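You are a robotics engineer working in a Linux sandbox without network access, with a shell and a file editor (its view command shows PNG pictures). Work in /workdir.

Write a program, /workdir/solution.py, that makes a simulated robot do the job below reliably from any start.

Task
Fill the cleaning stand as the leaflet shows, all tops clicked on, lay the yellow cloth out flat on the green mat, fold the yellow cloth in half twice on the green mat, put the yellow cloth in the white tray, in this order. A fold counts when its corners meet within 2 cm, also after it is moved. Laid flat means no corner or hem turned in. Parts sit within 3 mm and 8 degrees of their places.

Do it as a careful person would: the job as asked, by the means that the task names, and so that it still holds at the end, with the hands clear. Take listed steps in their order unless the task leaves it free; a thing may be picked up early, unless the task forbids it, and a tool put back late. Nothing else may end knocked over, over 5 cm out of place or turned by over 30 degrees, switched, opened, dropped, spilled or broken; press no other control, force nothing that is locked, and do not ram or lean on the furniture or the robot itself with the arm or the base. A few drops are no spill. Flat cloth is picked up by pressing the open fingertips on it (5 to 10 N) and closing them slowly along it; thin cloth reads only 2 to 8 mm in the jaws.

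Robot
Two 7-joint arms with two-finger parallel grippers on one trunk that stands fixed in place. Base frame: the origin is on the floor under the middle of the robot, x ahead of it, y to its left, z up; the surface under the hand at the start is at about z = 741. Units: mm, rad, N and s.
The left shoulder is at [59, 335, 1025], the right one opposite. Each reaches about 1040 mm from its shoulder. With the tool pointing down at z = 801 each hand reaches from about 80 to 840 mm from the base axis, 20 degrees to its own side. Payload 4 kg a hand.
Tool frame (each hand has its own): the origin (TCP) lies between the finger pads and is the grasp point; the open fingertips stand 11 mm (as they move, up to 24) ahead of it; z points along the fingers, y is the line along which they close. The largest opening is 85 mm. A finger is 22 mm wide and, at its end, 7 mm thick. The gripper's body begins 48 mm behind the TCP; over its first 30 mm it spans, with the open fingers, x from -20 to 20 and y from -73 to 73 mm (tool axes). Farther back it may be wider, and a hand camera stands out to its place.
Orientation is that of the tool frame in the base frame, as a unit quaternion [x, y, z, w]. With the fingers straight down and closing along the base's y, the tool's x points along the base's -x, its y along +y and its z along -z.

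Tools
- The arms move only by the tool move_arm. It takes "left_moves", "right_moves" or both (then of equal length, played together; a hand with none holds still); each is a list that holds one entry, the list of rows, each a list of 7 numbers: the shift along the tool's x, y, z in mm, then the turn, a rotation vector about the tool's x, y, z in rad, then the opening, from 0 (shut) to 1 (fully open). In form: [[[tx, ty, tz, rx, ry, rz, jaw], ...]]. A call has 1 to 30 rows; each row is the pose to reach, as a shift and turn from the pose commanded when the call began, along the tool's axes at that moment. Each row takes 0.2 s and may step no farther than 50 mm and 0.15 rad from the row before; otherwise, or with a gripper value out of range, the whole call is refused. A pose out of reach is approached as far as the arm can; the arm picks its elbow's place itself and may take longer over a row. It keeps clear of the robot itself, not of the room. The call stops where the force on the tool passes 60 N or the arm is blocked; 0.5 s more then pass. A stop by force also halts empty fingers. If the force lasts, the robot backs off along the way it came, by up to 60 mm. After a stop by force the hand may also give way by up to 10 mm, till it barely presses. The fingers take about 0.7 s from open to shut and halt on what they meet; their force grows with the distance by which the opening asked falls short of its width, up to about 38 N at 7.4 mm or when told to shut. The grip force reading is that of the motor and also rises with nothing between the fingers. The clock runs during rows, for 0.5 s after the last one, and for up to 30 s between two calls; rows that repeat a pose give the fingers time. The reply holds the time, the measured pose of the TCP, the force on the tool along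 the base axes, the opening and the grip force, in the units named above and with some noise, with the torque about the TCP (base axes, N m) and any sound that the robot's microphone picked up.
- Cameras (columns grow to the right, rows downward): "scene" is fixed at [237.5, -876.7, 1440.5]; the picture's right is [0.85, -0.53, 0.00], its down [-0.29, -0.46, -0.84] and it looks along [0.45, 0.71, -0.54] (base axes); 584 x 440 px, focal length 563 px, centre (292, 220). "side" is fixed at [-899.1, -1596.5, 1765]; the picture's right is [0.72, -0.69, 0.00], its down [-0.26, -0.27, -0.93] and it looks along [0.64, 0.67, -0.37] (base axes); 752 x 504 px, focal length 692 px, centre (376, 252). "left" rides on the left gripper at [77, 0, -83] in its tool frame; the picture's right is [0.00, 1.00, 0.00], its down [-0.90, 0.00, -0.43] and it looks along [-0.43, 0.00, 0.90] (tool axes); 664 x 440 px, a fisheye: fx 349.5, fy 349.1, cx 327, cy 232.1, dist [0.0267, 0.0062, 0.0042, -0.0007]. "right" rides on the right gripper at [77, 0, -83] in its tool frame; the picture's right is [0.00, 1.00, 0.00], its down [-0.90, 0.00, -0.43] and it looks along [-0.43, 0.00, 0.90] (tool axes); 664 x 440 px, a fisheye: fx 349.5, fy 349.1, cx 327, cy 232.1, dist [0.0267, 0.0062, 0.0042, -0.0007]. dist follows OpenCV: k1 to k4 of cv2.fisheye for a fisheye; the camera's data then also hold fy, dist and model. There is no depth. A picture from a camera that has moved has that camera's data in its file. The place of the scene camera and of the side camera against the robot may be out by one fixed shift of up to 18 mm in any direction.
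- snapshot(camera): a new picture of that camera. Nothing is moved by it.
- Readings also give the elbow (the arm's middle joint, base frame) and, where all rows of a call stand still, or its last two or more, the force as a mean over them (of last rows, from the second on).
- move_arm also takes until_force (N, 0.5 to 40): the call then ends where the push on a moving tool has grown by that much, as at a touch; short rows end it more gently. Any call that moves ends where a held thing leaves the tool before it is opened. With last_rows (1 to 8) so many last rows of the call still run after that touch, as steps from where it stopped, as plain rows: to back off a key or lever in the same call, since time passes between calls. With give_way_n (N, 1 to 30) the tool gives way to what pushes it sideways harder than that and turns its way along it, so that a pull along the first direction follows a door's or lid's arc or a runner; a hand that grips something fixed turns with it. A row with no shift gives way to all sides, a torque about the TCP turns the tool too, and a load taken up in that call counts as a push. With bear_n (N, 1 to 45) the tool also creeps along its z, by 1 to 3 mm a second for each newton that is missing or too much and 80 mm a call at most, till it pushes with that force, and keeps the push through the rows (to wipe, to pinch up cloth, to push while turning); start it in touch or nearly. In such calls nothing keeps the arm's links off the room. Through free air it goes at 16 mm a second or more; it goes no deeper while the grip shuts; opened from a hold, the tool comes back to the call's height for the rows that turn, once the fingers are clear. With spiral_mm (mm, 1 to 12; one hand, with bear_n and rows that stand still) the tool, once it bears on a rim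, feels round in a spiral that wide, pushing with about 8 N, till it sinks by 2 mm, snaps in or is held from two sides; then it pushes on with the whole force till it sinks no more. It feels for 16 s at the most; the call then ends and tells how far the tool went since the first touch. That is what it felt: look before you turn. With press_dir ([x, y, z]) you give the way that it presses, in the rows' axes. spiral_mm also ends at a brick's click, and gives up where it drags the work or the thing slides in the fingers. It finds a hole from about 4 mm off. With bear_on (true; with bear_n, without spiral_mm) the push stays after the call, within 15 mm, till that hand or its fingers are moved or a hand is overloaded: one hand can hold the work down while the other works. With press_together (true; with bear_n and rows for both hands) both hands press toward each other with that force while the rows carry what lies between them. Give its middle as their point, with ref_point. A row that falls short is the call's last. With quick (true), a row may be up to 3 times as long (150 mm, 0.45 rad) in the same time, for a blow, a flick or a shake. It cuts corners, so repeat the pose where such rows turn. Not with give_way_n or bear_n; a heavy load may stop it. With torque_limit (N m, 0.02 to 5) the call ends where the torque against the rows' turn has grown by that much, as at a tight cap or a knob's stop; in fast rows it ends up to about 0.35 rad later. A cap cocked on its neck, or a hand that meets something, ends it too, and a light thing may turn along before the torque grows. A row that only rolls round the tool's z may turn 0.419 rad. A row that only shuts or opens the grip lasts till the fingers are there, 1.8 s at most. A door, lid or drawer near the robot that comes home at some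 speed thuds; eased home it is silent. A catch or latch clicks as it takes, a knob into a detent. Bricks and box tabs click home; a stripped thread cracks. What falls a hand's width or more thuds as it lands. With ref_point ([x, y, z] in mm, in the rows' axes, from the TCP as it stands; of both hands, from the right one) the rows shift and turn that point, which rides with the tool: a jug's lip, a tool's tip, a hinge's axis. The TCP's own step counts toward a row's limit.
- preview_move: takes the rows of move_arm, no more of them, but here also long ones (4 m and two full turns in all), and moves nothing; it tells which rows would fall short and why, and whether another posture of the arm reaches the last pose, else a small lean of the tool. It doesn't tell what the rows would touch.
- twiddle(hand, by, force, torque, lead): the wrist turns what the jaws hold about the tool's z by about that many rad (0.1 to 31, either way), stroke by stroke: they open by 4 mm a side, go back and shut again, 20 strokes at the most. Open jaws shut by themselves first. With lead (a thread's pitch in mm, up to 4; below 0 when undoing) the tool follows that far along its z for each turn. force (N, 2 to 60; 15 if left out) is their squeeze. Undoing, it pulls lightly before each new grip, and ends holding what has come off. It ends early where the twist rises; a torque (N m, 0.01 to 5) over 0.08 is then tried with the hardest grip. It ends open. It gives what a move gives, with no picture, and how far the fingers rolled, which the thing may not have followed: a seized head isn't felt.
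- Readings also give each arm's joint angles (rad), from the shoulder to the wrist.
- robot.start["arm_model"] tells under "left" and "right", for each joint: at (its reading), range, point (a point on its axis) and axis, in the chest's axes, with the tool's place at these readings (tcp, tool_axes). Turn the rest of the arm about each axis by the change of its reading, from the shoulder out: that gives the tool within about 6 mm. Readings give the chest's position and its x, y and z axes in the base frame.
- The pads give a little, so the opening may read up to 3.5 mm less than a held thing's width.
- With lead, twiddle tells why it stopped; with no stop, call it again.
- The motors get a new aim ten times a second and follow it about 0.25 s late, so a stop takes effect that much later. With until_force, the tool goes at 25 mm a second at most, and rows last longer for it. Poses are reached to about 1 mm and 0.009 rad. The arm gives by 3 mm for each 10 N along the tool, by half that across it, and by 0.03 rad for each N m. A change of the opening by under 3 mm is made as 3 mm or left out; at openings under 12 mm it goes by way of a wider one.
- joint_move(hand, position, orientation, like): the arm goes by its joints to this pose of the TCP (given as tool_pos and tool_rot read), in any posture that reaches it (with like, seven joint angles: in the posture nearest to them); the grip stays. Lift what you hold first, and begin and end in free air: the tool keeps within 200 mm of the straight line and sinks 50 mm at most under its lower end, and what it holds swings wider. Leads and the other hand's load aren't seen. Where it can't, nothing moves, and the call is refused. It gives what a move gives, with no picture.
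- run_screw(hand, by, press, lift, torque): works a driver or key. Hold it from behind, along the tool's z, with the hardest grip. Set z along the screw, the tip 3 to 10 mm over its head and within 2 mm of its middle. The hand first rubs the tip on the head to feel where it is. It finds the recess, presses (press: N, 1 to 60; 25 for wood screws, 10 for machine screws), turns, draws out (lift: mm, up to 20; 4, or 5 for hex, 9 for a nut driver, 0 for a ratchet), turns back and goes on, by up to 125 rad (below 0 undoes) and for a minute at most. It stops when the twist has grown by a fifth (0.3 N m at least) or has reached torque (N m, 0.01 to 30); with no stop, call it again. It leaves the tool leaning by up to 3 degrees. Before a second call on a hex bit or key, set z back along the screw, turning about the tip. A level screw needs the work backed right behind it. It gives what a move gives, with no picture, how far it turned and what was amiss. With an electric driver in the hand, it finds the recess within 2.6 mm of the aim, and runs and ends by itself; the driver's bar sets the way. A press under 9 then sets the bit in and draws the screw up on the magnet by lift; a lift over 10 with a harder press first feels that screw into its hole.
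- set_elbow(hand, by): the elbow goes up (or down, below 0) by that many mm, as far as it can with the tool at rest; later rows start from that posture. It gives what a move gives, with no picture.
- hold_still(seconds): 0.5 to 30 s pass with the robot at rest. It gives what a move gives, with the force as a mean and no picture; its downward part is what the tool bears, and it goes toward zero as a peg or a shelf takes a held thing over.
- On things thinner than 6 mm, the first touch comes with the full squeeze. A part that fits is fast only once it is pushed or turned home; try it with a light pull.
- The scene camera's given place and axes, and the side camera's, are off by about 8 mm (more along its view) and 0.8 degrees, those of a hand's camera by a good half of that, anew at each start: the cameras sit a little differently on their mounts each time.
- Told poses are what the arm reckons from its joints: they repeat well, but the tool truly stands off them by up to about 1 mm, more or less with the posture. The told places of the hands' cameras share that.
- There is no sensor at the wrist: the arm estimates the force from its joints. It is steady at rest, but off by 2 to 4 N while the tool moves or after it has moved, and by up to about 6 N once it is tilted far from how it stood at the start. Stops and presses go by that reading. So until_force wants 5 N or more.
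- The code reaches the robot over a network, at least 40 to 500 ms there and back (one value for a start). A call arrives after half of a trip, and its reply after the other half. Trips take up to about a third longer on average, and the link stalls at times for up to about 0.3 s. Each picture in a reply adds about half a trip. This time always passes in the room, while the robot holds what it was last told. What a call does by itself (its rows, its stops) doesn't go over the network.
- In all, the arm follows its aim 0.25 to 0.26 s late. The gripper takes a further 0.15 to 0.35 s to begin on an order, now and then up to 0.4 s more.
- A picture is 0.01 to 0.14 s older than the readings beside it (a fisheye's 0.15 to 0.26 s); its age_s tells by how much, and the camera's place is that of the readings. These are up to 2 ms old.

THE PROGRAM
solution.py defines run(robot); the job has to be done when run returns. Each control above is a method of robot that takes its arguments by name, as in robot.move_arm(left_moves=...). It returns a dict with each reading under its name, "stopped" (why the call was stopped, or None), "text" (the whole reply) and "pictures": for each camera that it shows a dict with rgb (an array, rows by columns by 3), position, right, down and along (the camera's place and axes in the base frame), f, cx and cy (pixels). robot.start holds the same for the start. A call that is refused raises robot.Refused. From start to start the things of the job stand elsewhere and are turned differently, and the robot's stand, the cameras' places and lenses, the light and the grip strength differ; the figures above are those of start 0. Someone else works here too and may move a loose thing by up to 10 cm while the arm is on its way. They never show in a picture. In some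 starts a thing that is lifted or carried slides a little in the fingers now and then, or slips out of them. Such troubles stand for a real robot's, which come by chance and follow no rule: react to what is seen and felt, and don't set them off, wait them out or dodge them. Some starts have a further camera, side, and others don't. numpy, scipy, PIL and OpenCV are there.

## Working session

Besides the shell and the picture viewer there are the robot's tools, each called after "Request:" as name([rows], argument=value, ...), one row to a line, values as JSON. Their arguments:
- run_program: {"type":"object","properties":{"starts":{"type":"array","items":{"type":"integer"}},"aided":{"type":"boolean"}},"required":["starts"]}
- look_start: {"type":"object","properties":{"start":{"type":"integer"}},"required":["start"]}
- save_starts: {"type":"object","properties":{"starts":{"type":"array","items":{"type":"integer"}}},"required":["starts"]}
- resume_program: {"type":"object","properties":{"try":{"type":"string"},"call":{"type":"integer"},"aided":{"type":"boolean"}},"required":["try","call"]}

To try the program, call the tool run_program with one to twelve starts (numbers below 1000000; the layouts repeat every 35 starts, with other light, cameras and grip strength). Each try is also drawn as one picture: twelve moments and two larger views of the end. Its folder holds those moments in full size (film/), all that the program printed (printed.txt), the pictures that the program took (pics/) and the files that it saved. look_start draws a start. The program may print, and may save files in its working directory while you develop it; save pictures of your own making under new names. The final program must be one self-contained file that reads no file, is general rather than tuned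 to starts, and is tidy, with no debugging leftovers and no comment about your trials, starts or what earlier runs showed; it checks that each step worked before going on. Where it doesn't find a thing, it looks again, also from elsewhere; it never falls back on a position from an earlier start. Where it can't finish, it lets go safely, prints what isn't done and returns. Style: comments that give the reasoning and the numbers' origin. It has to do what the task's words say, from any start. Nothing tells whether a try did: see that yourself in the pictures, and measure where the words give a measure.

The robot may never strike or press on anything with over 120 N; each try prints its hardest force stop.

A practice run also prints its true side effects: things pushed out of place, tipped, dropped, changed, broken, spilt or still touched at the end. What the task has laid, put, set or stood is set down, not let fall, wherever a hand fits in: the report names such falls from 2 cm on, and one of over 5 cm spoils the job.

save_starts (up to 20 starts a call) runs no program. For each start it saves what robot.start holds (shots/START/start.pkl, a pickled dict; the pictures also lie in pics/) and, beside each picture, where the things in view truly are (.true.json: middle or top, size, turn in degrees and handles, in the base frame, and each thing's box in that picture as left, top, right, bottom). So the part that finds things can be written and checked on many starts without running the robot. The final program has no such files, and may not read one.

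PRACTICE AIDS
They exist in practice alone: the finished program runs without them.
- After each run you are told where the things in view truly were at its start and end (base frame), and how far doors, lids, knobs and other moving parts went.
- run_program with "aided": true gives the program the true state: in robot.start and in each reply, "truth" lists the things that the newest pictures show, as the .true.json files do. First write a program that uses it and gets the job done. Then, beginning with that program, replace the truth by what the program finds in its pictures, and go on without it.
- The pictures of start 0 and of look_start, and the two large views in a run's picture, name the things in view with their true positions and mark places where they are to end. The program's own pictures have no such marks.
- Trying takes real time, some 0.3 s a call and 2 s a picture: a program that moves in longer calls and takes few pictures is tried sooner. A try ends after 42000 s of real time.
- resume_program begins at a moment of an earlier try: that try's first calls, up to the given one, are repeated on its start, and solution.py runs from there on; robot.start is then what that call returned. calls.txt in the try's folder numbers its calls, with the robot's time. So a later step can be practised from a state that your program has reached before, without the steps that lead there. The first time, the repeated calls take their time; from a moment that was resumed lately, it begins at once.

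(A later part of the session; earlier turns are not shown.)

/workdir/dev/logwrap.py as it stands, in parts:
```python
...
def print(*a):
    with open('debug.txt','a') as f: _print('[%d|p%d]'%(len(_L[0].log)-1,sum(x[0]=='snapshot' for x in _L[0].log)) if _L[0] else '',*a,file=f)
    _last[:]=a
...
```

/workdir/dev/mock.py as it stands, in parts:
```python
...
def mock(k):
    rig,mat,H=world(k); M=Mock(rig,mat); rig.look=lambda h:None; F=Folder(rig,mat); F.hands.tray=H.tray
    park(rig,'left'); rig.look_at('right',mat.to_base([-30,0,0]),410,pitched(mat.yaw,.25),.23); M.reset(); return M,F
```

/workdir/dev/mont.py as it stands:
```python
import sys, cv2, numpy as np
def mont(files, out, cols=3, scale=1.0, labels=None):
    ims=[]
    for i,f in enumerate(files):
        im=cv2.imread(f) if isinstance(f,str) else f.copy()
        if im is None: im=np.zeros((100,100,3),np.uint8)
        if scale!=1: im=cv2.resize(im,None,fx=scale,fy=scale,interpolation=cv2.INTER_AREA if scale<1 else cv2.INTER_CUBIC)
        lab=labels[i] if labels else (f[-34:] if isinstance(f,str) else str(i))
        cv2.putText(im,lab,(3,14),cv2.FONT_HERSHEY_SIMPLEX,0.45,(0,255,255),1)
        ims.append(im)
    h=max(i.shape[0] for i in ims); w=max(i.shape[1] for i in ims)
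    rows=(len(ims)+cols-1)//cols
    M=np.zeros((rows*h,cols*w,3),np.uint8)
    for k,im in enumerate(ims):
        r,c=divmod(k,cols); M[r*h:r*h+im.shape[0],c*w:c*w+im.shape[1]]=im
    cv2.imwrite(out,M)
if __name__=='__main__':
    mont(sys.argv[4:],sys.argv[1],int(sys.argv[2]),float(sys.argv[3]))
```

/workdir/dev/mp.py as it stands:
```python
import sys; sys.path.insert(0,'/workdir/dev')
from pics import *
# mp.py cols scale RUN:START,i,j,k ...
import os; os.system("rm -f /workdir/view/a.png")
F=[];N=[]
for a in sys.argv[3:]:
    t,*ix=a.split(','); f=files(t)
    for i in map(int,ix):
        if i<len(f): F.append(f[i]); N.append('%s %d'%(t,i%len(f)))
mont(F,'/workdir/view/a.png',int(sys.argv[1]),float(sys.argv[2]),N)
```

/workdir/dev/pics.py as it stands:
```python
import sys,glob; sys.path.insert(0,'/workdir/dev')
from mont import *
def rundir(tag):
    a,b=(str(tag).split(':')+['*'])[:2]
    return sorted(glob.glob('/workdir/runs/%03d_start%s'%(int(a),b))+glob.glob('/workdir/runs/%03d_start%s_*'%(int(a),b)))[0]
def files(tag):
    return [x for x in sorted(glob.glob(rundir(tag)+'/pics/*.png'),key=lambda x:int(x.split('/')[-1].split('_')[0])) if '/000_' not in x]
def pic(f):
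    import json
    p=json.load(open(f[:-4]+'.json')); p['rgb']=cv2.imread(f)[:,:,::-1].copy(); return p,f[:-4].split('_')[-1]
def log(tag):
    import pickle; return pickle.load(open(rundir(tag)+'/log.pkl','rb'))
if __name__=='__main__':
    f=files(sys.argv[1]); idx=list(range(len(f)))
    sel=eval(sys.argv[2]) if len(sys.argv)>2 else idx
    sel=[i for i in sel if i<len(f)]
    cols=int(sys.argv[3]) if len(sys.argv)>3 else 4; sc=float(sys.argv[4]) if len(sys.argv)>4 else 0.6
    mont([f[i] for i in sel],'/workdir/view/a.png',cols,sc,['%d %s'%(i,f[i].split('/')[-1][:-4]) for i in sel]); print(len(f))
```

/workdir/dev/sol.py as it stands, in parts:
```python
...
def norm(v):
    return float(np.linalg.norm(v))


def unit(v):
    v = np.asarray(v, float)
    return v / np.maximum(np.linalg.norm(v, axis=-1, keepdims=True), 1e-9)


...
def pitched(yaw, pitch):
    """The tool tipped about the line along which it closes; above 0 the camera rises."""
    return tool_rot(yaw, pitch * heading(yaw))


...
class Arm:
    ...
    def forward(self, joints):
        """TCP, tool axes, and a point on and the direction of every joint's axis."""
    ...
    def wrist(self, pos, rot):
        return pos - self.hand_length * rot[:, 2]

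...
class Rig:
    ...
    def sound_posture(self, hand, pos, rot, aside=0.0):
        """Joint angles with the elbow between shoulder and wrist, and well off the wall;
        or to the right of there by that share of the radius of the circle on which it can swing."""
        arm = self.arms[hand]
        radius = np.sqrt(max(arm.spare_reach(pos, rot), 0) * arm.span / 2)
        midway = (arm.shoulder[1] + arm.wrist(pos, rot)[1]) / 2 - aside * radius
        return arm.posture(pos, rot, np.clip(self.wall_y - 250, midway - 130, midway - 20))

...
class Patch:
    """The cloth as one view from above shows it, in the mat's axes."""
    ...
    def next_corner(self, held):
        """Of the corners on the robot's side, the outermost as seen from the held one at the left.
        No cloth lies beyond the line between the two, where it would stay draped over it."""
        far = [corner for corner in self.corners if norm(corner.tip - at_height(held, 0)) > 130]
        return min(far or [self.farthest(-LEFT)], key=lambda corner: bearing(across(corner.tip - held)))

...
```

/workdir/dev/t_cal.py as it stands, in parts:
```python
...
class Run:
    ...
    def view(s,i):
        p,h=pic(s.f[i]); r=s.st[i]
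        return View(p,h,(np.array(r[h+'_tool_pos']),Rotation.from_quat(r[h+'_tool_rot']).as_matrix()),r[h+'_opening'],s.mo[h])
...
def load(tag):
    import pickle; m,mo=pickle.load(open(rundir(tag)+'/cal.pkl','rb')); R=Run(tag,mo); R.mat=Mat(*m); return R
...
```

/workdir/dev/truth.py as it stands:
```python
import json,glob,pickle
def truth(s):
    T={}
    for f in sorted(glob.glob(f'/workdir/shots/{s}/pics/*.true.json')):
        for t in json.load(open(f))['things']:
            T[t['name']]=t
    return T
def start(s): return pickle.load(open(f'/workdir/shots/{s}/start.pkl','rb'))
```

```bash
cd /workdir/dev; cat > t_tri.py <<'E'
from t_cal import *
import re,glob
import sol; sol.print=lambda *a:0
held=np.array([10.,165,0]); A=[]
for s in (1,2,8,10,12,13,17,19,21,25,27,29):
    tag='53:%d'%s; R=load(tag); L=open(rundir(tag)+'/debug.txt').read().split('\n'); st=0; o=[]; ix=[]
    for l in L:
        m=re.match(r'\[(\d+)\|p(\d+)\] (\S+)',l)
        if not m: continue
        if m[3]=='chord': st=1
        if m[3]=='=====': st=0
        if m[3]=='patch' and st:
            st=0; i=int(m[2])-1; P=Patch(R.view(i),R.mat); c=P.next_corner(held); ix.append(i)
            o.append('#%d %.2f f%.1f d%.0f a%.2f'%(i,P.area/297**2,c.flaw,norm(c.tip-held),c.edges[1]@unit(held-c.tip)))
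    print(s,' | '.join(o))
E
python3 t_tri.py
```

```text
1 #27 0.52 f0.4 d256 a1.00 | #44 0.36 f0.4 d249 a0.99 | #60 0.52 f0.4 d237 a1.00 | #79 0.54 f0.5 d248 a1.00 | #102 0.46 f0.3 d232 a1.00 | #135 0.60 f1.5 d231 a1.00 | #158 0.41 f0.7 d233 a1.00 | #177 0.51 f0.5 d237 a1.00
2 #42 0.51 f0.4 d237 a1.00 | #60 0.51 f0.3 d247 a1.00 | #98 0.31 f0.6 d219 a0.99 | #113 0.29 f0.6 d186 a0.97 | #129 0.26 f0.7 d210 a0.99 | #166 0.38 f0.5 d236 a1.00 | #206 0.31 f0.6 d212 a0.99 | #229 0.36 f0.5 d228 a1.00
8 #28 0.51 f0.5 d246 a1.00 | #51 0.58 f0.6 d266 a1.00 | #68 0.48 f0.5 d247 a1.00 | #89 0.53 f0.6 d238 a1.00 | #109 0.50 f0.5 d238 a1.00 | #124 0.44 f0.7 d236 a1.00 | #141 0.40 f0.6 d240 a1.00 | #160 0.54 f0.7 d240 a1.00 | #179 0.49 f0.7 d240 a1.00
10 #25 0.45 f0.5 d150 a0.95
12 #29 0.54 f0.6 d254 a1.00 | #62 0.51 f0.4 d239 a1.00
13 #25 0.44 f2.1 d191 a0.99
17 #26 0.48 f0.4 d258 a1.00
19 #25 0.47 f0.6 d234 a1.00 | #46 0.57 f0.8 d240 a1.00 | #65 0.41 f0.6 d226 a1.00
21 #40 0.40 f0.6 d245 a1.00 | #59 0.37 f0.5 d235 a1.00 | #77 0.44 f1.4 d228 a1.00 | #93 0.40 f2.3 d220 a0.99 | #126 0.43 f0.6 d240 a0.99 | #144 0.39 f0.6 d241 a0.99 | #160 0.38 f0.7 d236 a0.99 | #174 0.38 f0.6 d247 a0.99 | #187 0.37 f0.5 d192 a0.98 | #203 0.32 f2.6 d162 a0.97 | #233 0.42 f0.3 d231 a0.99 | #249 0.39 f5.0 d136 a1.00
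25 #28 0.48 f0.4 d253 a1.00 | #48 0.56 f0.3 d243 a1.00 | #71 0.49 f0.3 d239 a1.00 | #89 0.49 f0.5 d232 a0.99 | #106 0.51 f0.4 d244 a1.00 | #200 0.65 f0.3 d247 a0.99
27 #25 0.46 f0.4 d205 a0.98 | #60 0.40 f0.4 d234 a1.00
29 #29 0.45 f1.9 d196 a0.98 | #64 0.39 f0.8 d194 a0.99
```

```bash
cd /workdir/dev; python3 cs.py 53 | grep -E '^(8|25|1|2):' | sed 's/.*stays tangled)//' | cut -c1-700; grep -n -A12 'overhangs' ../runs/053_start8/debug.txt | cut -c1-260 | head -40; grep -n TROUBLE ../runs/053_start17/debug.txt ../runs/048_start29/debug.txt | cut -c1-500 | head -4; cat calls.py
```

```text
 | .34#110 r5.9 l2.0 c238 r2.0 c320 l2.0 c315 .60#135 P2.0 .36#137 P9.9 .73#140 | .91#141 f1.5 P2.0/9.6 !(eft elbow would come too near the wall) | .21#147 r2.3 l2.0 c301 .41#158 P2.3 .35#160 !(no second corner lies open) r2.0 c316 l2.0 c332 .51#177 P2.0 .36#179 P1.7 .65#182 | .84#183 f1.7 !(a hand stays 49 mm short of its aim) | .84#184 f1.7 !(a hand stays 49 mm short of its aim) | .84#185 f1.7 !(a hand stays 49 mm short of its aim) NOT:done a hand stays 49 mm short of its aim
 NOT:Not done the cloth stays tangled
 | .37#112 .38#113 r0.0 P2.4 l1.9 c342 .44#124 P1.9 .38#126 !(no second corner lies open) r1.9 c310 l1.9 c325 .40#141 P1.9 .39#143 P2.4 .36#146 !(the cloth lies doubled) r1.9 c341 l1.7 c324 .54#160 P1.9 .35#162 !(no second corner lies open) r1.9 c320 l1.9 c328 .49#179 P1.9 .36#181 P1.7 .63#184 | 1.00#185 FLAT P2.4/2.4 | .49#191 oh29/30 R(-4,4,0.96,0) !(a hand stays 34 mm short of its aim) | .48#192 oh29/31 R(-4,4,0.96,0) !(a hand stays 34 mm short of its aim) | .48#193 oh29/31 R(-4,4,0.96,0) !(a hand stays 18 mm short of its aim) | .48#194 oh29/31 R(-5,4,0.96,0) !(a hand stays 33 mm short of its aim) | .48#195 oh29/31 R(-4,4,0.96,0) !(a hand stays 33 mm short of its aim) NOT:Not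 done the clo
 | .14#190 r1.7 l2.0 c316 .65#200 P2.0 .39#202 P2.9 .64#205 | .99#206 FLAT P2.9/2.3 | .49#212 oh29/30 R(12,1,0.95,0) F2.3/2.3 | .26#223 R(2,6,0.97,0) E3.2 | .25#228 R(16,11,0.85,4) !( is no place to take hold of the cloth) | .25#229 !( is no place to take hold of the cloth) NOT:Not done the cloth takes too many tries
241:[791|p192] overhangs [np.float64(29.49665276042627), np.float64(30.35212451816291)]
242-[791|p192] rectangle? [-3.56  4.28] 0.9683385999078893 0
243-[798|p192] TROUBLE a hand stays 34 mm short of its aim
244-[806|p192] ===== 1 2051.0
245-[811|p193] patch True 0.48 box [289. 153.] [151. 290. 149. 284.] [1.2 1.2 0.3 0.2]
246-[811|p193] CLOTH  [[19, 41, 2], [-266, 35, -19], [-270, 40, -17], [20, 43, 7]] 0.48 t 2060.7
247:[811|p193] overhangs [np.float64(29.141959823603777), np.float64(31.401137629293263)]
248-[811|p193] rectangle? [-3.67  4.31] 0.9647765089115096 0
249-[818|p193] TROUBLE a hand stays 34 mm short of its aim
250-[826|p193] ===== 1 2116.2
251-[831|p194] patch True 0.48 box [289. 152.] [149. 290. 149. 283.] [1.3 1.1 0.3 0.3]
252-[831|p194] CLOTH  [[19, 41, 2], [-266, 35, -19], [-270, 40, -17], [20, 43, 7]] 0.48 t 2126.0
253:[831|p194] overhangs [np.float64(29.159123724171884), np.float64(31.498083071829914)]
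254-[831|p194] rectangle? [-3.64  3.93] 0.9663311455907904 0
255-[838|p194] TROUBLE a hand stays 18 mm short of its aim
256-[846|p194] ===== 1 2182.4
257-[851|p195] patch True 0.48 box [288. 153.] [149. 289. 150. 283.] [1.2 1.2 0.4 0.2]
258-[851|p195] CLOTH  [[19, 41, 2], [-266, 35, -19], [-270, 40, -17], [20, 43, 7]] 0.48 t 2192.2
259:[851|p195] overhangs [np.float64(29.247576298452845), np.float64(30.59576188317577)]
260-[851|p195] rectangle? [-4.56  4.2 ] 0.9679779129333426 0
261-[858|p195] TROUBLE a hand stays 33 mm short of its aim
262-[866|p195] ===== 1 2247.3
263-[871|p196] patch True 0.48 box [289. 153.] [149. 289. 149. 284.] [1.3 1.1 0.4 0.3]
264-[871|p196] CLOTH  [[19, 41, 2], [-266, 35, -19], [-270, 40, -17], [20, 43, 7]] 0.48 t 2257.0
265:[871|p196] overhangs [np.float64(29.07113234689396), np.float64(30.625719551500584)]
266-[871|p196] rectangle? [-3.71  4.16] 0.9673777440738265 0
267-[878|p196] TROUBLE a hand stays 33 mm short of its aim
268-[886|p196] Not done the cloth takes too many tries
../runs/053_start17/debug.txt:51:[184|p39] TROUBLE stopped in row 10 (left hand): the force on the tool changed by as much as was asked; the commanded pose now lies on the row's line, as far along as the tool got
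../runs/048_start29/debug.txt:68:[218|p51] TROUBLE stopped in row 6 (left hand): the force on the tool changed by as much as was asked; the commanded pose now lies on the row's line, as far along as the tool got
../runs/048_start29/debug.txt:74:[236|p52] TROUBLE stopped in row 4 (left hand): the force on the tool passed its limit at 67 N (the readings are from after the stop); the commanded pose is now the measured one
import sys; sys.path.insert(0,'/workdir/dev')
from pics import *
np.set_printoptions(precision=2,suppress=True,linewidth=220)
def show(tag,a,b,h='left'):
    L=log(tag)
    for k in range(a,min(b+1,len(L))):
        n,kw,r=L[k]
        if n=='snapshot': continue
        arg=np.round(kw[h+'_moves'][0][-1],2).tolist() if h+'_moves' in kw else np.round(kw.get('like',0),2).tolist()
        print(tag,k,n[:5],arg,r.get(h+'_tool_pos'),'F',r.get(h+'_contact_force'),'o',r.get(h+'_opening'),r.get(h+'_joint angles') if '-j' in sys.argv else '',(r.get('stopped') or r.get('refused') or '')[:75],r.get('heard') or '')
if __name__=='__main__':
    for t in sys.argv[1:]:
        if t[0]!='-': tag,a,b=t.split(','); show(tag,int(a),int(b),'right' if '-r' in sys.argv else 'left')
```

```bash
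cd /workdir/dev; python3 calls.py 53:8,792,798 -j; python3 calls.py 53:8,792,798 -j -r | tail -5; python3 calls.py 53:17,179,184 -j;  python3 calls.py 48:29,213,218 48:29,233,236 -j; python3 - <<'E'
from pics import *
L=log('53:8'); print(L[796][2]['text'][-700:]); print(L[0][2]['arm_model']['left']['range'])
E
grep -h '^\[[0-9]*|p[0-9]*\] mat' ../runs/053_start{8,17,29}/debug.txt | cut -c1-70; grep -n -B8 'too near the wall' ../runs/053_start1/debug.txt | cut -c1-200
```

```text
53:8 792 joint [-0.06, 0.84, -0.06, 2.5, -1.77, 1.09, 1.8] [300.0, 299.6, 1030.3] F [-0.4, 0.9, 0.4] o 85.2 [2.702, 0.169, 2.751, 2.049, -0.066, 1.248, 0.079]  
53:8 793 move_ 0 [300.0, 299.6, 1030.3] F [-0.5, 1.0, 0.5] o 85.2 [2.702, 0.169, 2.751, 2.049, -0.066, 1.248, 0.079]  
53:8 794 joint [-0.2, 0.88, 0.39, 2.06, -1.02, 1.48, 1.53] [376.1, 234.9, 856.6] F [0.0, -0.9, 1.0] o 85.2 [-0.234, 0.873, 0.346, 2.061, -1.009, 1.449, 1.506]  
53:8 795 move_ [0.0, 0.0, 0.0, 0.0, 0.0, 0.0, 0.71] [376.3, 234.9, 856.6] F [0.3, -0.4, 0.7] o 60.5 [-0.234, 0.873, 0.347, 2.063, -1.009, 1.447, 1.506]  
53:8 796 move_ [-44.86, -48.91, 25.73, -0.0, -0.0, 0.0, 0.71] [345.8, 237.0, 819.9] F [-0.4, -1.3, 4.1] o 60.5 [-0.279, 0.965, 0.335, 2.129, -1.021, 1.375, 1.665]  
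53:8 797 move_ [-14.61, -16.64, 7.71, 0.0, 0.0, -0.0, 0.71] [339.0, 238.2, 811.0] F [0.4, -1.5, 3.0] o 60.5 [-0.29, 0.99, 0.333, 2.142, -1.025, 1.356, 1.698]  
53:8 798 move_ [-7.68, -8.53, 4.09, 0.0, 0.0, -0.0, 0.71] [335.5, 239.7, 805.7] F [-1.1, -1.1, 3.0] o 60.5 [-0.297, 1.004, 0.332, 2.143, -1.026, 1.349, 1.716]  
53:8 794 joint [-0.2, 0.88, 0.39, 2.06, -1.02, 1.48, 1.53] [343.7, -58.8, 856.2] F [-2.1, 0.7, -0.5] o 60.5 [-0.045, 0.845, -0.04, 2.496, -1.772, 1.1, 1.792]  
53:8 795 move_ 0 [343.8, -58.8, 856.2] F [-2.1, 0.5, -0.4] o 60.5 [-0.045, 0.845, -0.04, 2.496, -1.772, 1.1, 1.792]  
53:8 796 move_ [-44.79, 49.28, 24.02, 0.0, 0.0, -0.0, 0.71] [325.7, -57.8, 834.6] F [-1.8, 0.5, -1.0] o 60.5 [-0.358, 1.031, -0.464, 2.531, -1.981, 0.785, 2.108]  
53:8 797 move_ [-26.76, 29.49, 15.18, 0.0, 0.0, -0.0, 0.71] [323.2, -57.0, 831.5] F [-2.2, 1.0, -0.6] o 60.5 [-0.527, 1.168, -0.71, 2.534, -2.204, 0.579, 2.368]  
53:8 798 move_ [-24.45, 26.81, 13.12, -0.0, -0.0, 0.0, 0.71] [320.2, -57.1, 827.9] F [-2.1, 0.6, -1.2] o 60.5 [-0.625, 1.278, -0.862, 2.527, -2.442, 0.436, 2.623]  
53:17 179 joint [-0.13, 0.85, -0.0, 2.08, -1.23, 1.16, 1.34] [299.9, 300.2, 1030.0] F [1.4, -0.1, 0.0] o 84.8 [2.716, 0.168, 2.768, 2.049, -0.066, 1.248, 0.079]  
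53:17 180 move_ 0 [299.9, 300.2, 1030.0] F [1.3, -0.1, -0.1] o 84.8 [2.716, 0.168, 2.768, 2.049, -0.066, 1.248, 0.079]  
53:17 181 joint [-0.04, 0.9, 0.56, 2.32, -1.31, 1.51, 1.69] [373.1, 188.5, 855.8] F [1.0, 0.9, 0.5] o 84.8 [-0.038, 0.895, 0.555, 2.323, -1.306, 1.508, 1.684]  
53:17 182 move_ [0.0, 0.0, 0.0, 0.0, 0.0, 0.0, 0.71] [373.0, 188.4, 855.8] F [0.9, 0.8, 0.5] o 60.1 [-0.038, 0.894, 0.555, 2.323, -1.306, 1.508, 1.684]  
53:17 183 move_ [-44.45, -48.76, 25.41, -0.0, 0.0, 0.0, 0.71] [328.7, 182.8, 800.6] F [0.8, -1.2, 0.6] o 60.1 [-0.115, 1.1, 0.494, 2.421, -1.379, 1.463, 1.991]  
53:17 184 move_ [1.1, -16.31, 111.18, 0.0, -0.0, -0.0, 0.71] [334.3, 149.2, 738.7] F [1.2, 1.8, 4.9] o 60.1 [-0.037, 1.274, 0.382, 2.395, -1.618, 1.445, 2.108] stopped in row 10 (left hand): the force on the tool changed by as much as  
48:29 213 joint [-0.28, 0.84, 0.34, 2.42, -1.22, 1.3, 1.75] [300.1, 300.3, 1029.5] F [-0.6, -0.7, -0.9] o 84.8 [2.505, 0.192, 2.602, 2.053, -0.105, 1.255, 0.14]  
48:29 214 move_ 0 [300.1, 300.3, 1029.6] F [-0.6, -0.9, -0.9] o 84.8 [2.505, 0.192, 2.602, 2.053, -0.105, 1.255, 0.14]  
48:29 215 joint [0.17, 0.85, 0.41, 2.26, -1.37, 1.41, 1.56] [357.5, 95.8, 859.9] F [-2.1, -1.5, 0.4] o 84.8 [0.15, 0.843, 0.375, 2.262, -1.36, 1.389, 1.555]  
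48:29 216 move_ [0.0, 0.0, 0.0, 0.0, 0.0, 0.0, 0.71] [357.4, 95.7, 859.8] F [-2.2, -1.7, 0.4] o 59.9 [0.15, 0.843, 0.375, 2.262, -1.361, 1.389, 1.555]  
48:29 217 move_ [-45.06, -47.76, 26.89, 0.0, -0.0, 0.0, 0.71] [312.1, 98.4, 805.5] F [1.1, -2.2, 1.3] o 59.9 [0.105, 1.025, 0.335, 2.374, -1.452, 1.347, 1.855]  
48:29 218 move_ [4.56, -16.56, 111.72, -0.0, 0.0, -0.0, 0.71] [311.3, 80.0, 772.1] F [0.5, -0.7, 1.6] o 59.9 [0.14, 1.122, 0.283, 2.358, -1.571, 1.33, 1.932] stopped in row 6 (left hand): the force on the tool changed by as much as w 
48:29 233 move_ 0 [299.9, 300.3, 1030.2] F [-2.1, 0.7, -1.2] o 85.1 [2.508, 0.192, 2.606, 2.051, -0.105, 1.258, 0.14]  
48:29 234 joint [0.17, 0.85, 0.41, 2.26, -1.37, 1.41, 1.56] [357.4, 95.7, 860.4] F [0.7, -1.4, 1.1] o 85.1 [0.154, 0.836, 0.379, 2.264, -1.36, 1.384, 1.555]  
48:29 235 move_ [0.0, 0.0, 0.0, 0.0, 0.0, 0.0, 0.71] [356.9, 95.4, 859.7] F [0.8, -0.6, 0.3] o 60.5 [0.152, 0.843, 0.377, 2.262, -1.36, 1.388, 1.557]  
48:29 236 move_ [-44.49, -47.87, 26.51, -0.0, 0.0, 0.0, 0.71] [323.2, 95.8, 838.8] F [1.7, -0.3, 1.3] o 60.5 [0.185, 0.829, 0.38, 2.403, -1.443, 1.276, 1.712] stopped in row 4 (left hand): the force on the tool passed its limit at 67  
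 1262.1]
right_tool_pos: [325.7, -57.8, 834.6]
right_tool_rot: [0.851, -0.05, 0.029, -0.522]
right_contact_force: [-1.8, 0.5, -1.0]
right_ft_torque: [-0.19, -0.43, -0.02]
right_opening: 60.5
right_gripper_force: 0.0
right_joint angles: [-0.358, 1.031, -0.464, 2.531, -1.981, 0.785, 2.108]
right_elbow: [395.1, -462.1, 1243.3]
right hand out of reach, approached as far as the arm can: row 2 (row 2: joint 4 at its end (1 is at the shoulder); short by 19.0 mm and 0.0 rad)
left joints allow a turn about the tool's z of: [3.665, -5.061]
right joints allow a turn about the tool's z of: [6.283, -1.047]
chest position: [0.1, -0.2, 1024.6]
chest axes: [[1.0, 0.0, 0.0], [0.0, 1.0, 0.0], [0.0, 0.0, 1.0]]
[[-3.05433, 3.05433], [-2.19911, 2.19911], [-3.05433, 3.05433], [0.03491, 2.53073], [-3.05433, 3.05433], [-2.04204, 2.04204], [-3.05433, 3.05433]]
[54|p14] mat [584.45  96.07 741.33] -6.596634823316422 399.94368381467
[54|p14] mat [607.5  102.18 740.75] 6.501144358449966 397.324359554810
[54|p14] mat [569.66 -33.72 744.95] -6.2492990448433465 399.3400597170
159-[587|p143] still 3.532423208191126 293
160-[588|p144] still 1.572674418604651 344
161-[590|p144] felt right [ 107.83 -113.61    0.37] pitch 0.20
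162-[592|p144] felt left [-161.69  -90.01    0.38] pitch 0.00
163-[593|p144] pinched ('right', 2.0, np.float64(3.1)) ('left', 9.6, np.float64(3.2))
164-[597|p146] widen 0.0 135.5814473635966 135.5814473635966
165-[597|p146] abreast 135.76863320624238 [-1.8  1.6  0.6] [1.5 0.6 1.6]
166-[598|p147] CLOTH hang [[70, 151, 297], [71, -126, 285], [66, -122, 85], [70, 145, 72]] 0.13 t 1573.8
167:[598|p147] TROUBLE the left elbow would come too near the wall
```

```bash
cd /workdir/dev; python3 calls.py 53:17,183,184 -j -r;  python3 calls.py 48:29,217,218 48:29,236,236 -j -r; python3 - <<'E'
from pics import *
for t,n in (('53:17',184),('48:29',218),('48:29',236)):
    L=log(t); print(t,L[n-1][2]['time_s'],L[n][2]['text'].replace('\n','; ')[:1300]); print()
E
grep -n TROUBLE ../runs/048_start17/debug.txt | cut -c1-120 | head -3
```

```text
53:17 183 move_ [-45.07, 48.87, 24.46, 0.0, -0.0, -0.0, 0.71] [363.0, -108.7, 800.9] F [2.0, -0.9, -0.4] o 60.3 [-0.173, 0.997, -0.012, 2.194, -1.316, 1.084, 1.621]  
53:17 184 move_ [-0.64, 16.86, 111.43, -0.01, -0.0, 0.0, 0.71] [359.2, -70.1, 736.1] F [1.0, -0.4, 0.2] o 60.3 [-0.105, 1.183, -0.072, 2.145, -1.485, 1.009, 1.768] stopped in row 10 (left hand): the force on the tool changed by as much as  
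48:29 217 move_ [-44.52, 50.12, 23.53, 0.0, -0.0, 0.0, 0.71] [286.8, -193.5, 804.9] F [-2.3, -0.7, -1.2] o 60.5 [-0.387, 1.073, 0.295, 2.51, -1.312, 1.203, 2.098]  
48:29 218 move_ [-4.44, 16.48, 110.56, 0.0, -0.0, -0.0, 0.71] [288.3, -175.0, 768.8] F [-2.9, -0.5, -2.0] o 60.5 [-0.354, 1.208, 0.232, 2.491, -1.454, 1.19, 2.21] stopped in row 6 (left hand): the force on the tool changed by as much as w 
48:29 236 move_ [-45.02, 50.18, 23.41, -0.0, -0.0, 0.0, 0.71] [296.7, -194.4, 817.4] F [-3.5, -1.2, -1.3] o 59.9 [-0.374, 1.018, 0.291, 2.492, -1.286, 1.218, 2.021] stopped in row 4 (left hand): the force on the tool passed its limit at 67  
53:17 526.5 time_s: 530.8; left_tool_pos: [334.3, 149.2, 738.7]; left_tool_rot: [0.858, 0.048, 0.039, 0.51]; left_contact_force: [1.2, 1.8, 4.9]; left_ft_torque: [0.82, -0.37, -0.25]; left_opening: 60.1; left_gripper_force: 0.1; left_joint angles: [-0.037, 1.274, 0.382, 2.395, -1.618, 1.445, 2.108]; left_elbow: [463.0, 351.1, 1145.9]; right_tool_pos: [359.2, -70.1, 736.1]; right_tool_rot: [0.851, 0.047, -0.032, -0.522]; right_contact_force: [1.0, -0.4, 0.2]; right_ft_torque: [0.41, 0.12, -0.01]; right_opening: 60.3; right_gripper_force: 0.0; right_joint angles: [-0.105, 1.183, -0.072, 2.145, -1.485, 1.009, 1.768]; right_elbow: [447.1, -375.9, 1183.9]; left joints allow a turn about the tool's z of: [0.873, -5.061]; right joints allow a turn about the tool's z of: [4.712, -1.222]; chest position: [-0.0, -0.0, 1024.9]; chest axes: [[1.0, 0.0, 0.0], [0.0, 1.0, 0.0], [0.0, 0.0, 1.0]]; stopped in row 10 (left hand): the force on the tool changed by as much as was asked; the commanded pose now lies on the row's line, as far along as the tool got

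48:29 561.2 time_s: 563.8; left_tool_pos: [311.3, 80.0, 772.1]; left_tool_rot: [0.854, -0.046, -0.024, 0.518]; left_contact_force: [0.5, -0.7, 1.6]; left_ft_torque: [0.34, -0.03, 0.07]; left_opening: 59.9; left_gripper_force: 0.0; left_joint angles: [0.14, 1.122, 0.283, 2.358, -1.571, 1.33, 1.932]; left_elbow: [437.0, 283.1, 1206.1]; right_tool_pos: [288.3, -175.0, 768.8]; right_tool_rot: [0.851, -0.046, 0.029, -0.522]; right_contact_force: [-2.9, -0.5, -2.0]; right_ft_torque: [0.2, -0.39, -0.46]; right_opening: 60.5; right_gripper_force: 0.0; right_joint angles: [-0.354, 1.208, 0.232, 2.491, -1.454, 1.19, 2.21]; right_elbow: [427.7, -472.2, 1172.9]; left joints allow a turn about the tool's z of: [1.047, -4.887]; right joints allow a turn about the tool's z of: [5.236, -0.873]; chest position: [-0.0, -0.1, 1024.9]; chest axes: [[1.0, 0.0, 0.0], [0.0, 1.0, 0.0], [0.0, 0.0, 1.0]]; stopped in row 6 (left hand): the force on the tool changed by as much as was asked; the commanded pose now lies on the row's line, as far along as the tool got

48:29 616.4 time_s: 617.8; left_tool_pos: [323.2, 95.8, 838.8]; left_tool_rot: [0.874, -0.054, -0.01, 0.483]; left_contact_force: [1.7, -0.3, 1.3]; left_ft_torque: [0.24, 0.18, -0.19]; left_opening: 60.5; left_gripper_force: 0.0; left_joint angles: [0.185, 0.829, 0.38, 2.403, -1.443, 1.276, 1.712]; left_elbow: [367.1, 278.1, 1307.1]; right_tool_pos: [296.7, -194.4, 817.4]; right_tool_rot: [0.85, -0.044, 0.029, -0.524]; right_contact_force: [-3.5, -1.2, -1.3]; right_ft_torque: [0.1, -0.34, -0.5]; right_opening: 59.9; right_gripper_force: 0.1; right_joint angles: [-0.374, 1.018, 0.291, 2.492, -1.286, 1.218, 2.021]; right_elbow: [391.8, -466.1, 1243.9]; left joints allow a turn about the tool's z of: [1.222, -4.712]; right joints allow a turn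 about the tool's z of: [5.236, -1.047]; chest position: [-0.1, -0.0, 1024.9]; chest axes: [[1.0, 0.0, 0.0001], [0.0, 1.0, -0.0001], [-0.0001, 0.0001, 1.0]]; stops so far: 1, the hardest at 67 N; stopped in row 4 (left hand): the force on the tool passed its limit at 67 N (the readings are from after the stop); the commanded pose is now the measured one

60:[196|p46] TROUBLE stopped in row 13 (left hand): the force on the tool changed by as much as was asked; the commanded
66:[215|p47] TROUBLE stopped in row 12 (left hand): the force on the tool changed by as much as was asked; the commanded
72:[234|p48] TROUBLE stopped in row 12 (left hand): the force on the tool changed by as much as was asked; the commanded
```

```bash
cd /workdir; ls runs/048_start29 runs/048_start29/film shots/29 shots/29/pics shots/17/pics; cd dev; python3 - <<'E'
from truth import *
for s in (29,17):
    T=truth(s)
    for k,v in T.items(): print(s,k,v.get('centre') or v.get('top'),v.get('size'))
from pics import *
import glob
mont(glob.glob('/workdir/shots/29/pics/*scene.png')+glob.glob('/workdir/shots/17/pics/*scene.png'),'/workdir/view/a.png',2,1.0,['29','17'])
E
```

```text
runs/048_start29:
cal.pkl
calls.txt
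debug.txt
film
film.png
log.pkl
pics
printed.txt
solution.py

runs/048_start29/film:
00_0s.png
01_61s.png
02_117s.png
03_209s.png
04_345s.png
05_509s.png
06_725s.png
07_902s.png
08_1076s.png
09_1218s.png
10_1440s.png
11_1590s.png

shots/17/pics:
000_left.json
000_left.png
000_left.true.json
000_right.json
000_right.png
000_right.true.json
000_scene.json
000_scene.png
000_scene.true.json
000_side.json
000_side.png
000_side.true.json

shots/29:
pics
start.pkl

shots/29/pics:
000_left.json
000_left.png
000_left.true.json
000_right.json
000_right.png
000_right.true.json
000_scene.json
000_scene.png
000_scene.true.json
000_side.json
000_side.png
000_side.true.json
29 screen spray bottle [560.0, 422.0, 787.0] [34.0, 34.0, 88.0]
29 dust blower bulb [367.0, 205.0, 784.0] [45.0, 45.0, 81.0]
29 glue remover bottle [454.0, 434.0, 777.0] [24.0, 24.0, 68.0]
29 swab tube [522.0, 200.0, 780.0] [20.0, 20.0, 74.0]
29 lens brush [425.0, 263.0, 778.0] [16.0, 16.0, 69.0]
29 spray cap [603.0, 248.0, 756.0] [25.0, 25.0, 26.0]
29 blower nozzle [588.0, 331.0, 751.0] [16.0, 16.0, 42.0]
29 dropper cap [470.0, 222.0, 752.0] [17.0, 17.0, 21.0]
29 swab cap [470.0, 387.0, 752.0] [21.0, 21.0, 18.0]
29 yellow cloth [444.0, -417.0, 760.0] None
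29 green mat [570.0, -34.0, 745.0] [392.0, 392.0]
29 tray [756.0, -412.0, 747.0] [209.0, 209.0]
29 cleaning stand [675.0, 287.0, 758.0] [212.0, 56.0, 30.0]
29 white tray [756.0, -412.0, 756.0] [215.0, 215.0, 25.0]
17 screen spray bottle [420.0, 368.0, 783.0] [34.0, 34.0, 88.0]
17 dust blower bulb [569.0, 360.0, 779.0] [45.0, 45.0, 81.0]
17 glue remover bottle [392.0, 537.0, 773.0] [24.0, 24.0, 68.0]
17 swab tube [385.0, 313.0, 776.0] [20.0, 20.0, 74.0]
17 lens brush [433.0, 312.0, 773.0] [16.0, 16.0, 69.0]
17 spray cap [349.0, 480.0, 752.0] [25.0, 25.0, 26.0]
17 blower nozzle [562.0, 419.0, 747.0] [16.0, 16.0, 42.0]
17 dropper cap [463.0, 384.0, 747.0] [17.0, 17.0, 21.0]
17 swab cap [529.0, 567.0, 748.0] [21.0, 21.0, 18.0]
17 yellow cloth [553.0, -315.0, 758.0] None
17 green mat [609.0, 102.0, 741.0] [392.0, 392.0]
17 tray [926.0, -136.0, 743.0] [209.0, 209.0]
17 cleaning stand [640.0, 438.0, 754.0] [212.0, 56.0, 30.0]
```

View /workdir/view/a.png

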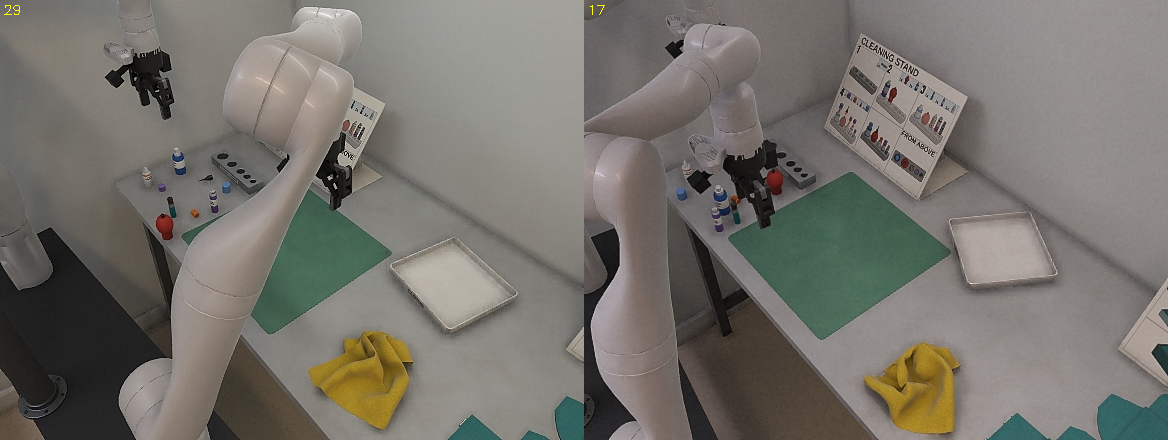

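```bash
cd /workdir/dev; grep -n -B7 'too near the wall' ../runs/052_start8/debug.txt | cut -c1-160 | head -22; python3 calls.py 53:1,584,597 -j | cut -c1-200; grep -h '^\[[0-9]*|p[0-9]*\] mat' ../runs/053_start1/debug.txt | cut -c1-70
```

```text
173-[288|p64] press [686.2 392.    2.4] [ 0.1  1.2 21.2] snap 16.8 
174-[292|p65] sight dropper cap [ 0.75 -0.15  0.  ] share 0.86 ERR [ 0.5 -0.1 -0.8] tilt 0/0
175-[292|p65] placed ([687.0, 392.0, 811.0], 0) ([687.0, 392.0, 782.0], 0)
176-[292|p65] ===== blower nozzle 0 605.0
177-[292|p65] grip plan [ 2.72 -0.61  0.12 36.73  7.  ]
178-[292|p65] grip plan [ 2.72 -0.61  0.12 36.73  7.  ]
179-[298|p66] sight blower nozzle [-0.15  1.    0.  ] share 0.84 ERR [ 0.4  0.5 -0.3] tilt 90/90
180:[298|p66] TROUBLE the left elbow would come too near the wall
181-[317|p72] stand 0.7668669 ERR [ 1.7  0.  -0.3] yaw -2.4
182-[317|p72] search blower nozzle share 0.77 ERR [ 0.4 -0.5 -0.3] tilt 90/90
183-[317|p72] SURVEY [] []
184-[317|p72] ===== blower nozzle 1 658.0
185-[317|p72] grip plan [ 2.72 -0.61  0.12 36.73  7.  ]
186-[317|p72] grip plan [ 2.72 -0.61  0.12 36.73  7.  ]
187-[323|p73] sight blower nozzle [-0.45  1.15  0.  ] share 0.85 ERR [-0.   0.7 -0.3] tilt 90/90
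188:[323|p73] TROUBLE the left elbow would come too near the wall
189-[342|p79] stand 0.7686638 ERR [ 1.7  0.  -0.3] yaw -1.2
190-[342|p79] search blower nozzle share 0.76 ERR [ 0.5 -0.6 -0.3] tilt 90/90
191-[342|p79] SURVEY [] []
192-[342|p79] ===== blower nozzle 2 714.7
193-[342|p79] grip plan [ 2.71 -0.61  0.12 36.73  7.  ]
194-[342|p79] grip plan [ 2.71 -0.61  0.12 36.73  7.  ]
53:1 584 joint [0.79, 0.8, 0.22, 1.03, -0.16, 1.33, -0.62] None F None o None None it found no way there; nothing moved 
53:1 585 move_ [54.71, 90.7, 24.57, -0.0, -0.0, -0.0, 0.59] [525.7, -57.4, 929.9] F [-0.5, 1.4, -1.2] o 50.5 [0.271, 1.122, -1.346, 1.0, 1.079, 1.637, -1.257]  
53:1 586 move_ [-39.52, 0.33, 99.64, -0.0, -0.0, -0.0, 0.59] [486.0, -58.8, 830.6] F [-1.0, 1.9, -0.1] o 50.5 [0.229, 1.206, -1.288, 1.278, 1.134, 1.419, -1.438]  
53:1 589 move_ 0 [486.1, -59.0, 830.8] F [-0.6, 2.6, -0.4] o 50.5 [0.229, 1.206, -1.29, 1.278, 1.134, 1.421, -1.438]  
53:1 590 move_ 0 [486.1, -59.0, 830.8] F [-0.5, 2.5, -0.3] o 50.5 [0.229, 1.206, -1.29, 1.278, 1.134, 1.421, -1.438] stopped in row 8 (right hand): the force on the tool changed by as much as  
53:1 591 move_ [0.39, -0.92, 40.61, 0.01, 0.0, -0.0, 0.59] [486.0, -58.3, 790.1] F [-0.8, 2.5, -0.7] o 50.5 [0.236, 1.25, -1.236, 1.309, 1.168, 1.349, -1.461]  
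53:1 592 move_ [0.18, 0.13, 53.92, -0.0, -0.0, -0.0, 0.59] [486.3, -59.2, 760.6] F [-2.2, 3.3, 1.2] o 50.5 [0.239, 1.293, -1.211, 1.318, 1.203, 1.309, -1.485] stopped in row 8 (left hand): the force o
53:1 593 move_ [0.0, 0.0, 0.0, 0.0, 0.0, 0.0, 0.0] [487.2, -59.8, 763.5] F [-1.2, 2.1, 8.6] o 9.6 [0.234, 1.286, -1.21, 1.321, 1.194, 1.3, -1.477]  
53:1 596 move_ [0.43, 0.89, -86.68, 0.01, -0.0, 0.0, 0.0] [487.5, -59.2, 845.3] F [-1.1, 2.7, -1.2] o 9.6 [0.243, 1.175, -1.265, 1.243, 1.087, 1.44, -1.414]  
53:1 597 move_ [206.58, -247.15, -226.13, 0.06, 0.12, 1.48, 0.0] [689.5, 191.6, 1071.8] F [-1.8, 1.6, 0.6] o 8.9 [-0.045, 1.012, -1.44, 0.574, 1.199, 1.855, 0.894]  
[54|p14] mat [636.91  48.44 736.48] 6.4447733116348145 399.67885625289
```

```bash
cd /workdir/dev; python3 calls.py 52:8,293,298 -j | cut -c1-200; grep -h '^\[[0-9]*|p[0-9]*\] mat' ../runs/052_start8/debug.txt | cut -c1-70; cat > _t.py <<'E'
from mock import *
M,F=mock(8); rig=F.rig; arm=rig.arms['left']; print(rig.wall_y, truth(8)['blower nozzle'])
rot=pitched(2.72,-0.61)
for z in (210,150,100,60,30,10):
    p=np.array([403,457,739+z]); q=rig.sound_posture('left',p,rot); print(z,q,arm.forward(q)[2][3],arm.wrist(p,rot))
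E
python3 _t.py
```

```text
52:8 293 joint [-1.0, 0.22, -0.18, 2.18, -0.83, 0.83, -1.32] [409.3, 456.9, 951.9] F [0.1, 1.4, 1.3] o 30.7 [-0.969, 0.222, -0.136, 2.182, -0.836, 0.836, -1.316]  
52:8 294 move_ [0.0, 0.0, 0.0, 0.0, 0.0, 0.0, 0.35] [409.4, 457.2, 952.1] F [0.1, 0.7, 1.2] o 30.7 [-0.969, 0.222, -0.136, 2.182, -0.836, 0.836, -1.316]  
52:8 295 joint [-1.0, 0.22, -0.18, 2.18, -0.83, 0.83, -1.32] [409.4, 457.2, 952.1] F [0.1, 0.7, 1.3] o 30.7 [-0.969, 0.222, -0.136, 2.182, -0.836, 0.836, -1.316]  
52:8 296 move_ [0.0, 0.0, 0.0, 0.0, 0.0, 0.0, 0.35] [409.4, 457.2, 952.1] F [0.1, 0.8, 1.2] o 30.7 [-0.969, 0.222, -0.136, 2.182, -0.836, 0.836, -1.316]  
52:8 297 move_ [83.37, 17.37, 119.14, -0.0, 0.0, 0.0, 0.35] [408.8, 456.9, 805.4] F [-0.3, 0.8, 0.6] o 30.7 [-1.21, 0.693, -0.483, 2.327, -1.309, 0.323, -0.642]  
[54|p14] mat [584.32  96.08 741.65] -6.589739702616795 399.69683288228
660.6608338380667 {'name': 'blower nozzle', 'centre': [403.0, 457.0, 748.0], 'size': [16.0, 16.0, 42.0], 'yaw': 156.0, 'tilt': 90, 'foot_top_z': [740.0, 756.0], 'box': [142, 246, 164, 254]}
210 [-1.38  0.2  -0.62  2.26 -0.81  0.64 -1.3 ] [  69.06  410.66 1437.42] [ 241.22  529.55 1202.68]
150 [-0.61  0.32  0.28  2.38 -1.25  0.71 -0.76] [ 165.58  410.66 1423.77] [ 241.22  529.55 1142.68]
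100 [-0.34  0.54  0.66  2.44 -1.53  0.91 -0.41] [ 265.55  410.66 1382.74] [ 241.22  529.55 1092.68]
60 [-0.25  0.76  0.82  2.46 -1.67  1.12 -0.24] [ 342.95  410.66 1325.39] [ 241.22  529.55 1052.68]
30 [-0.22  0.93  0.89  2.47 -1.76  1.27 -0.16] [ 390.05  410.66 1272.81] [ 241.22  529.55 1022.68]
10 [-0.2   1.03  0.91  2.47 -1.81  1.36 -0.13] [ 414.4   410.66 1236.61] [ 241.22  529.55 1002.68]
```

```bash
cd /workdir/dev; for t in 053_start25 053_start17 052_start28 052_start34 052_start18; do grep -A14 'edge pinched' ../runs/$t/debug.txt | grep -E 'edge|tow|tray|CLOTH|rectangle' | cut -c1-190 | head -8; done; python3 mp.py 3 0.62 53:25,223,225,226,227,228,229
```

```text
[849|p225] edge pinched 3.2 [-89.74 -71.86   1.69] [-90.92 -71.92   0.  ]
[850|p226] CLOTH  [[24, 34, 8], [14, 33, 7], [22, 32, 1], [22, 34, 5]] 0.23 t 2115.9
[850|p226] tow [-136.18  -34.44  -68.23]
[863|p228] tray (np.float32(0.86481845), array([ 305. , -277.5,    0. ]), np.float64(-0.42539816339744796)) [1023.1  -205.48  748.7 ] -20.357868632987334
[868|p229] CLOTH  [[333, -174, 28], [319, -179, 18], [328, -173, 23], [328, -173, 27]] 0.24 t 2158.7
[868|p229] rectangle? [16.16 11.37] 0.8502756519212253 4
[881|p230] CLOTH  [[333, -174, 28], [319, -179, 18], [328, -173, 23], [328, -173, 27]] 0.24 t 2181.7
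[237|p52] edge pinched 3.6 [-84.57 -70.56   2.27] [-85.95 -70.41   0.  ]
[238|p53] CLOTH  [[5, 41, 5], [13, 39, 5], [19, 40, 1], [16, 42, 3]] 0.22 t 680.2
[238|p53] tow [-133.34  -35.04  -76.25]
[250|p55] tray (np.float32(0.7852175), array([ 288.5, -271.5,    0. ]), np.float64(-0.5453981633974481)) [ 924.89 -134.91  740.75] -24.747868558410264
[255|p56] CLOTH  [[298, -178, 6], [295, -181, 8], [287, -178, 3], [286, -178, 5]] 0.25 t 730.2
[255|p56] rectangle? [ 8.05 -2.74] 0.9357084138185295 79
[255|p56] in tray -3.8941377163818203
[525|p127] edge pinched 2.5 [-101.34  -79.95    2.76]
[526|p128] CLOTH  [[20, 37, 4], [15, 39, 6], [20, 38, 1], [19, 42, 2]] 0.24 t 1156.4
[526|p128] tow [-134.01  -55.96  -28.12]
[538|p130] tray (np.float32(0.92909), array([ 212. , -355.5,    0. ]), np.float64(0.2946018366025527)) [ 834.01 -261.47  741.36] 14.707289070883114
[543|p131] CLOTH  [[169, -263, 18], [167, -266, 18], [152, -267, 24], [151, -267, 28]] 0.27 t 1201.1
[543|p131] rectangle? [19.03 -0.69] 0.9370428773192858 219
[543|p131] in tray 3.248678933562033
[584|p143] edge pinched 3.6 [-100.85  -81.73    3.08]
[585|p144] CLOTH  [[7, 45, 3], [16, 45, 1], [21, 41, 4], [4, 45, 1]] 0.25 t 1490.8
[585|p144] tow [-131.54  -57.46  -26.97]
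[597|p146] tray (np.float32(0.91848135), array([ 197., -354.,    0.]), np.float64(0.3146018366025527)) [ 801.04 -236.64  745.  ] 22.621465016007832
[602|p147] CLOTH  [[130, -279, 5], [131, -266, 3], [136, -264, 6], [127, -279, 3]] 0.26 t 1543.1
[602|p147] rectangle? [2.73 4.03] 0.9638864830697598 0
[602|p147] in tray -0.6281358968329158
[496|p118] edge pinched 2.9 [-87.34 -81.24   4.52]
[497|p119] CLOTH  [[27, 47, 4], [27, 44, 9], [19, 39, 2], [21, 43, 3]] 0.23 t 1101.1
[497|p119] tow [-132.2   -44.7   -28.12]
[509|p121] tray (np.float32(0.933976), array([ 288.5, -316.5,    0. ]), np.float64(0.2946018366025527)) [ 897.28 -284.42  743.35] 20.89357931826102
[514|p122] CLOTH  [[224, -236, 5], [224, -237, 11], [215, -252, 4], [213, -250, 7]] 0.26 t 1149.5
[514|p122] rectangle? [11.76  4.62] 0.9546185112301637 30
[514|p122] in tray -6.111327304214967
```

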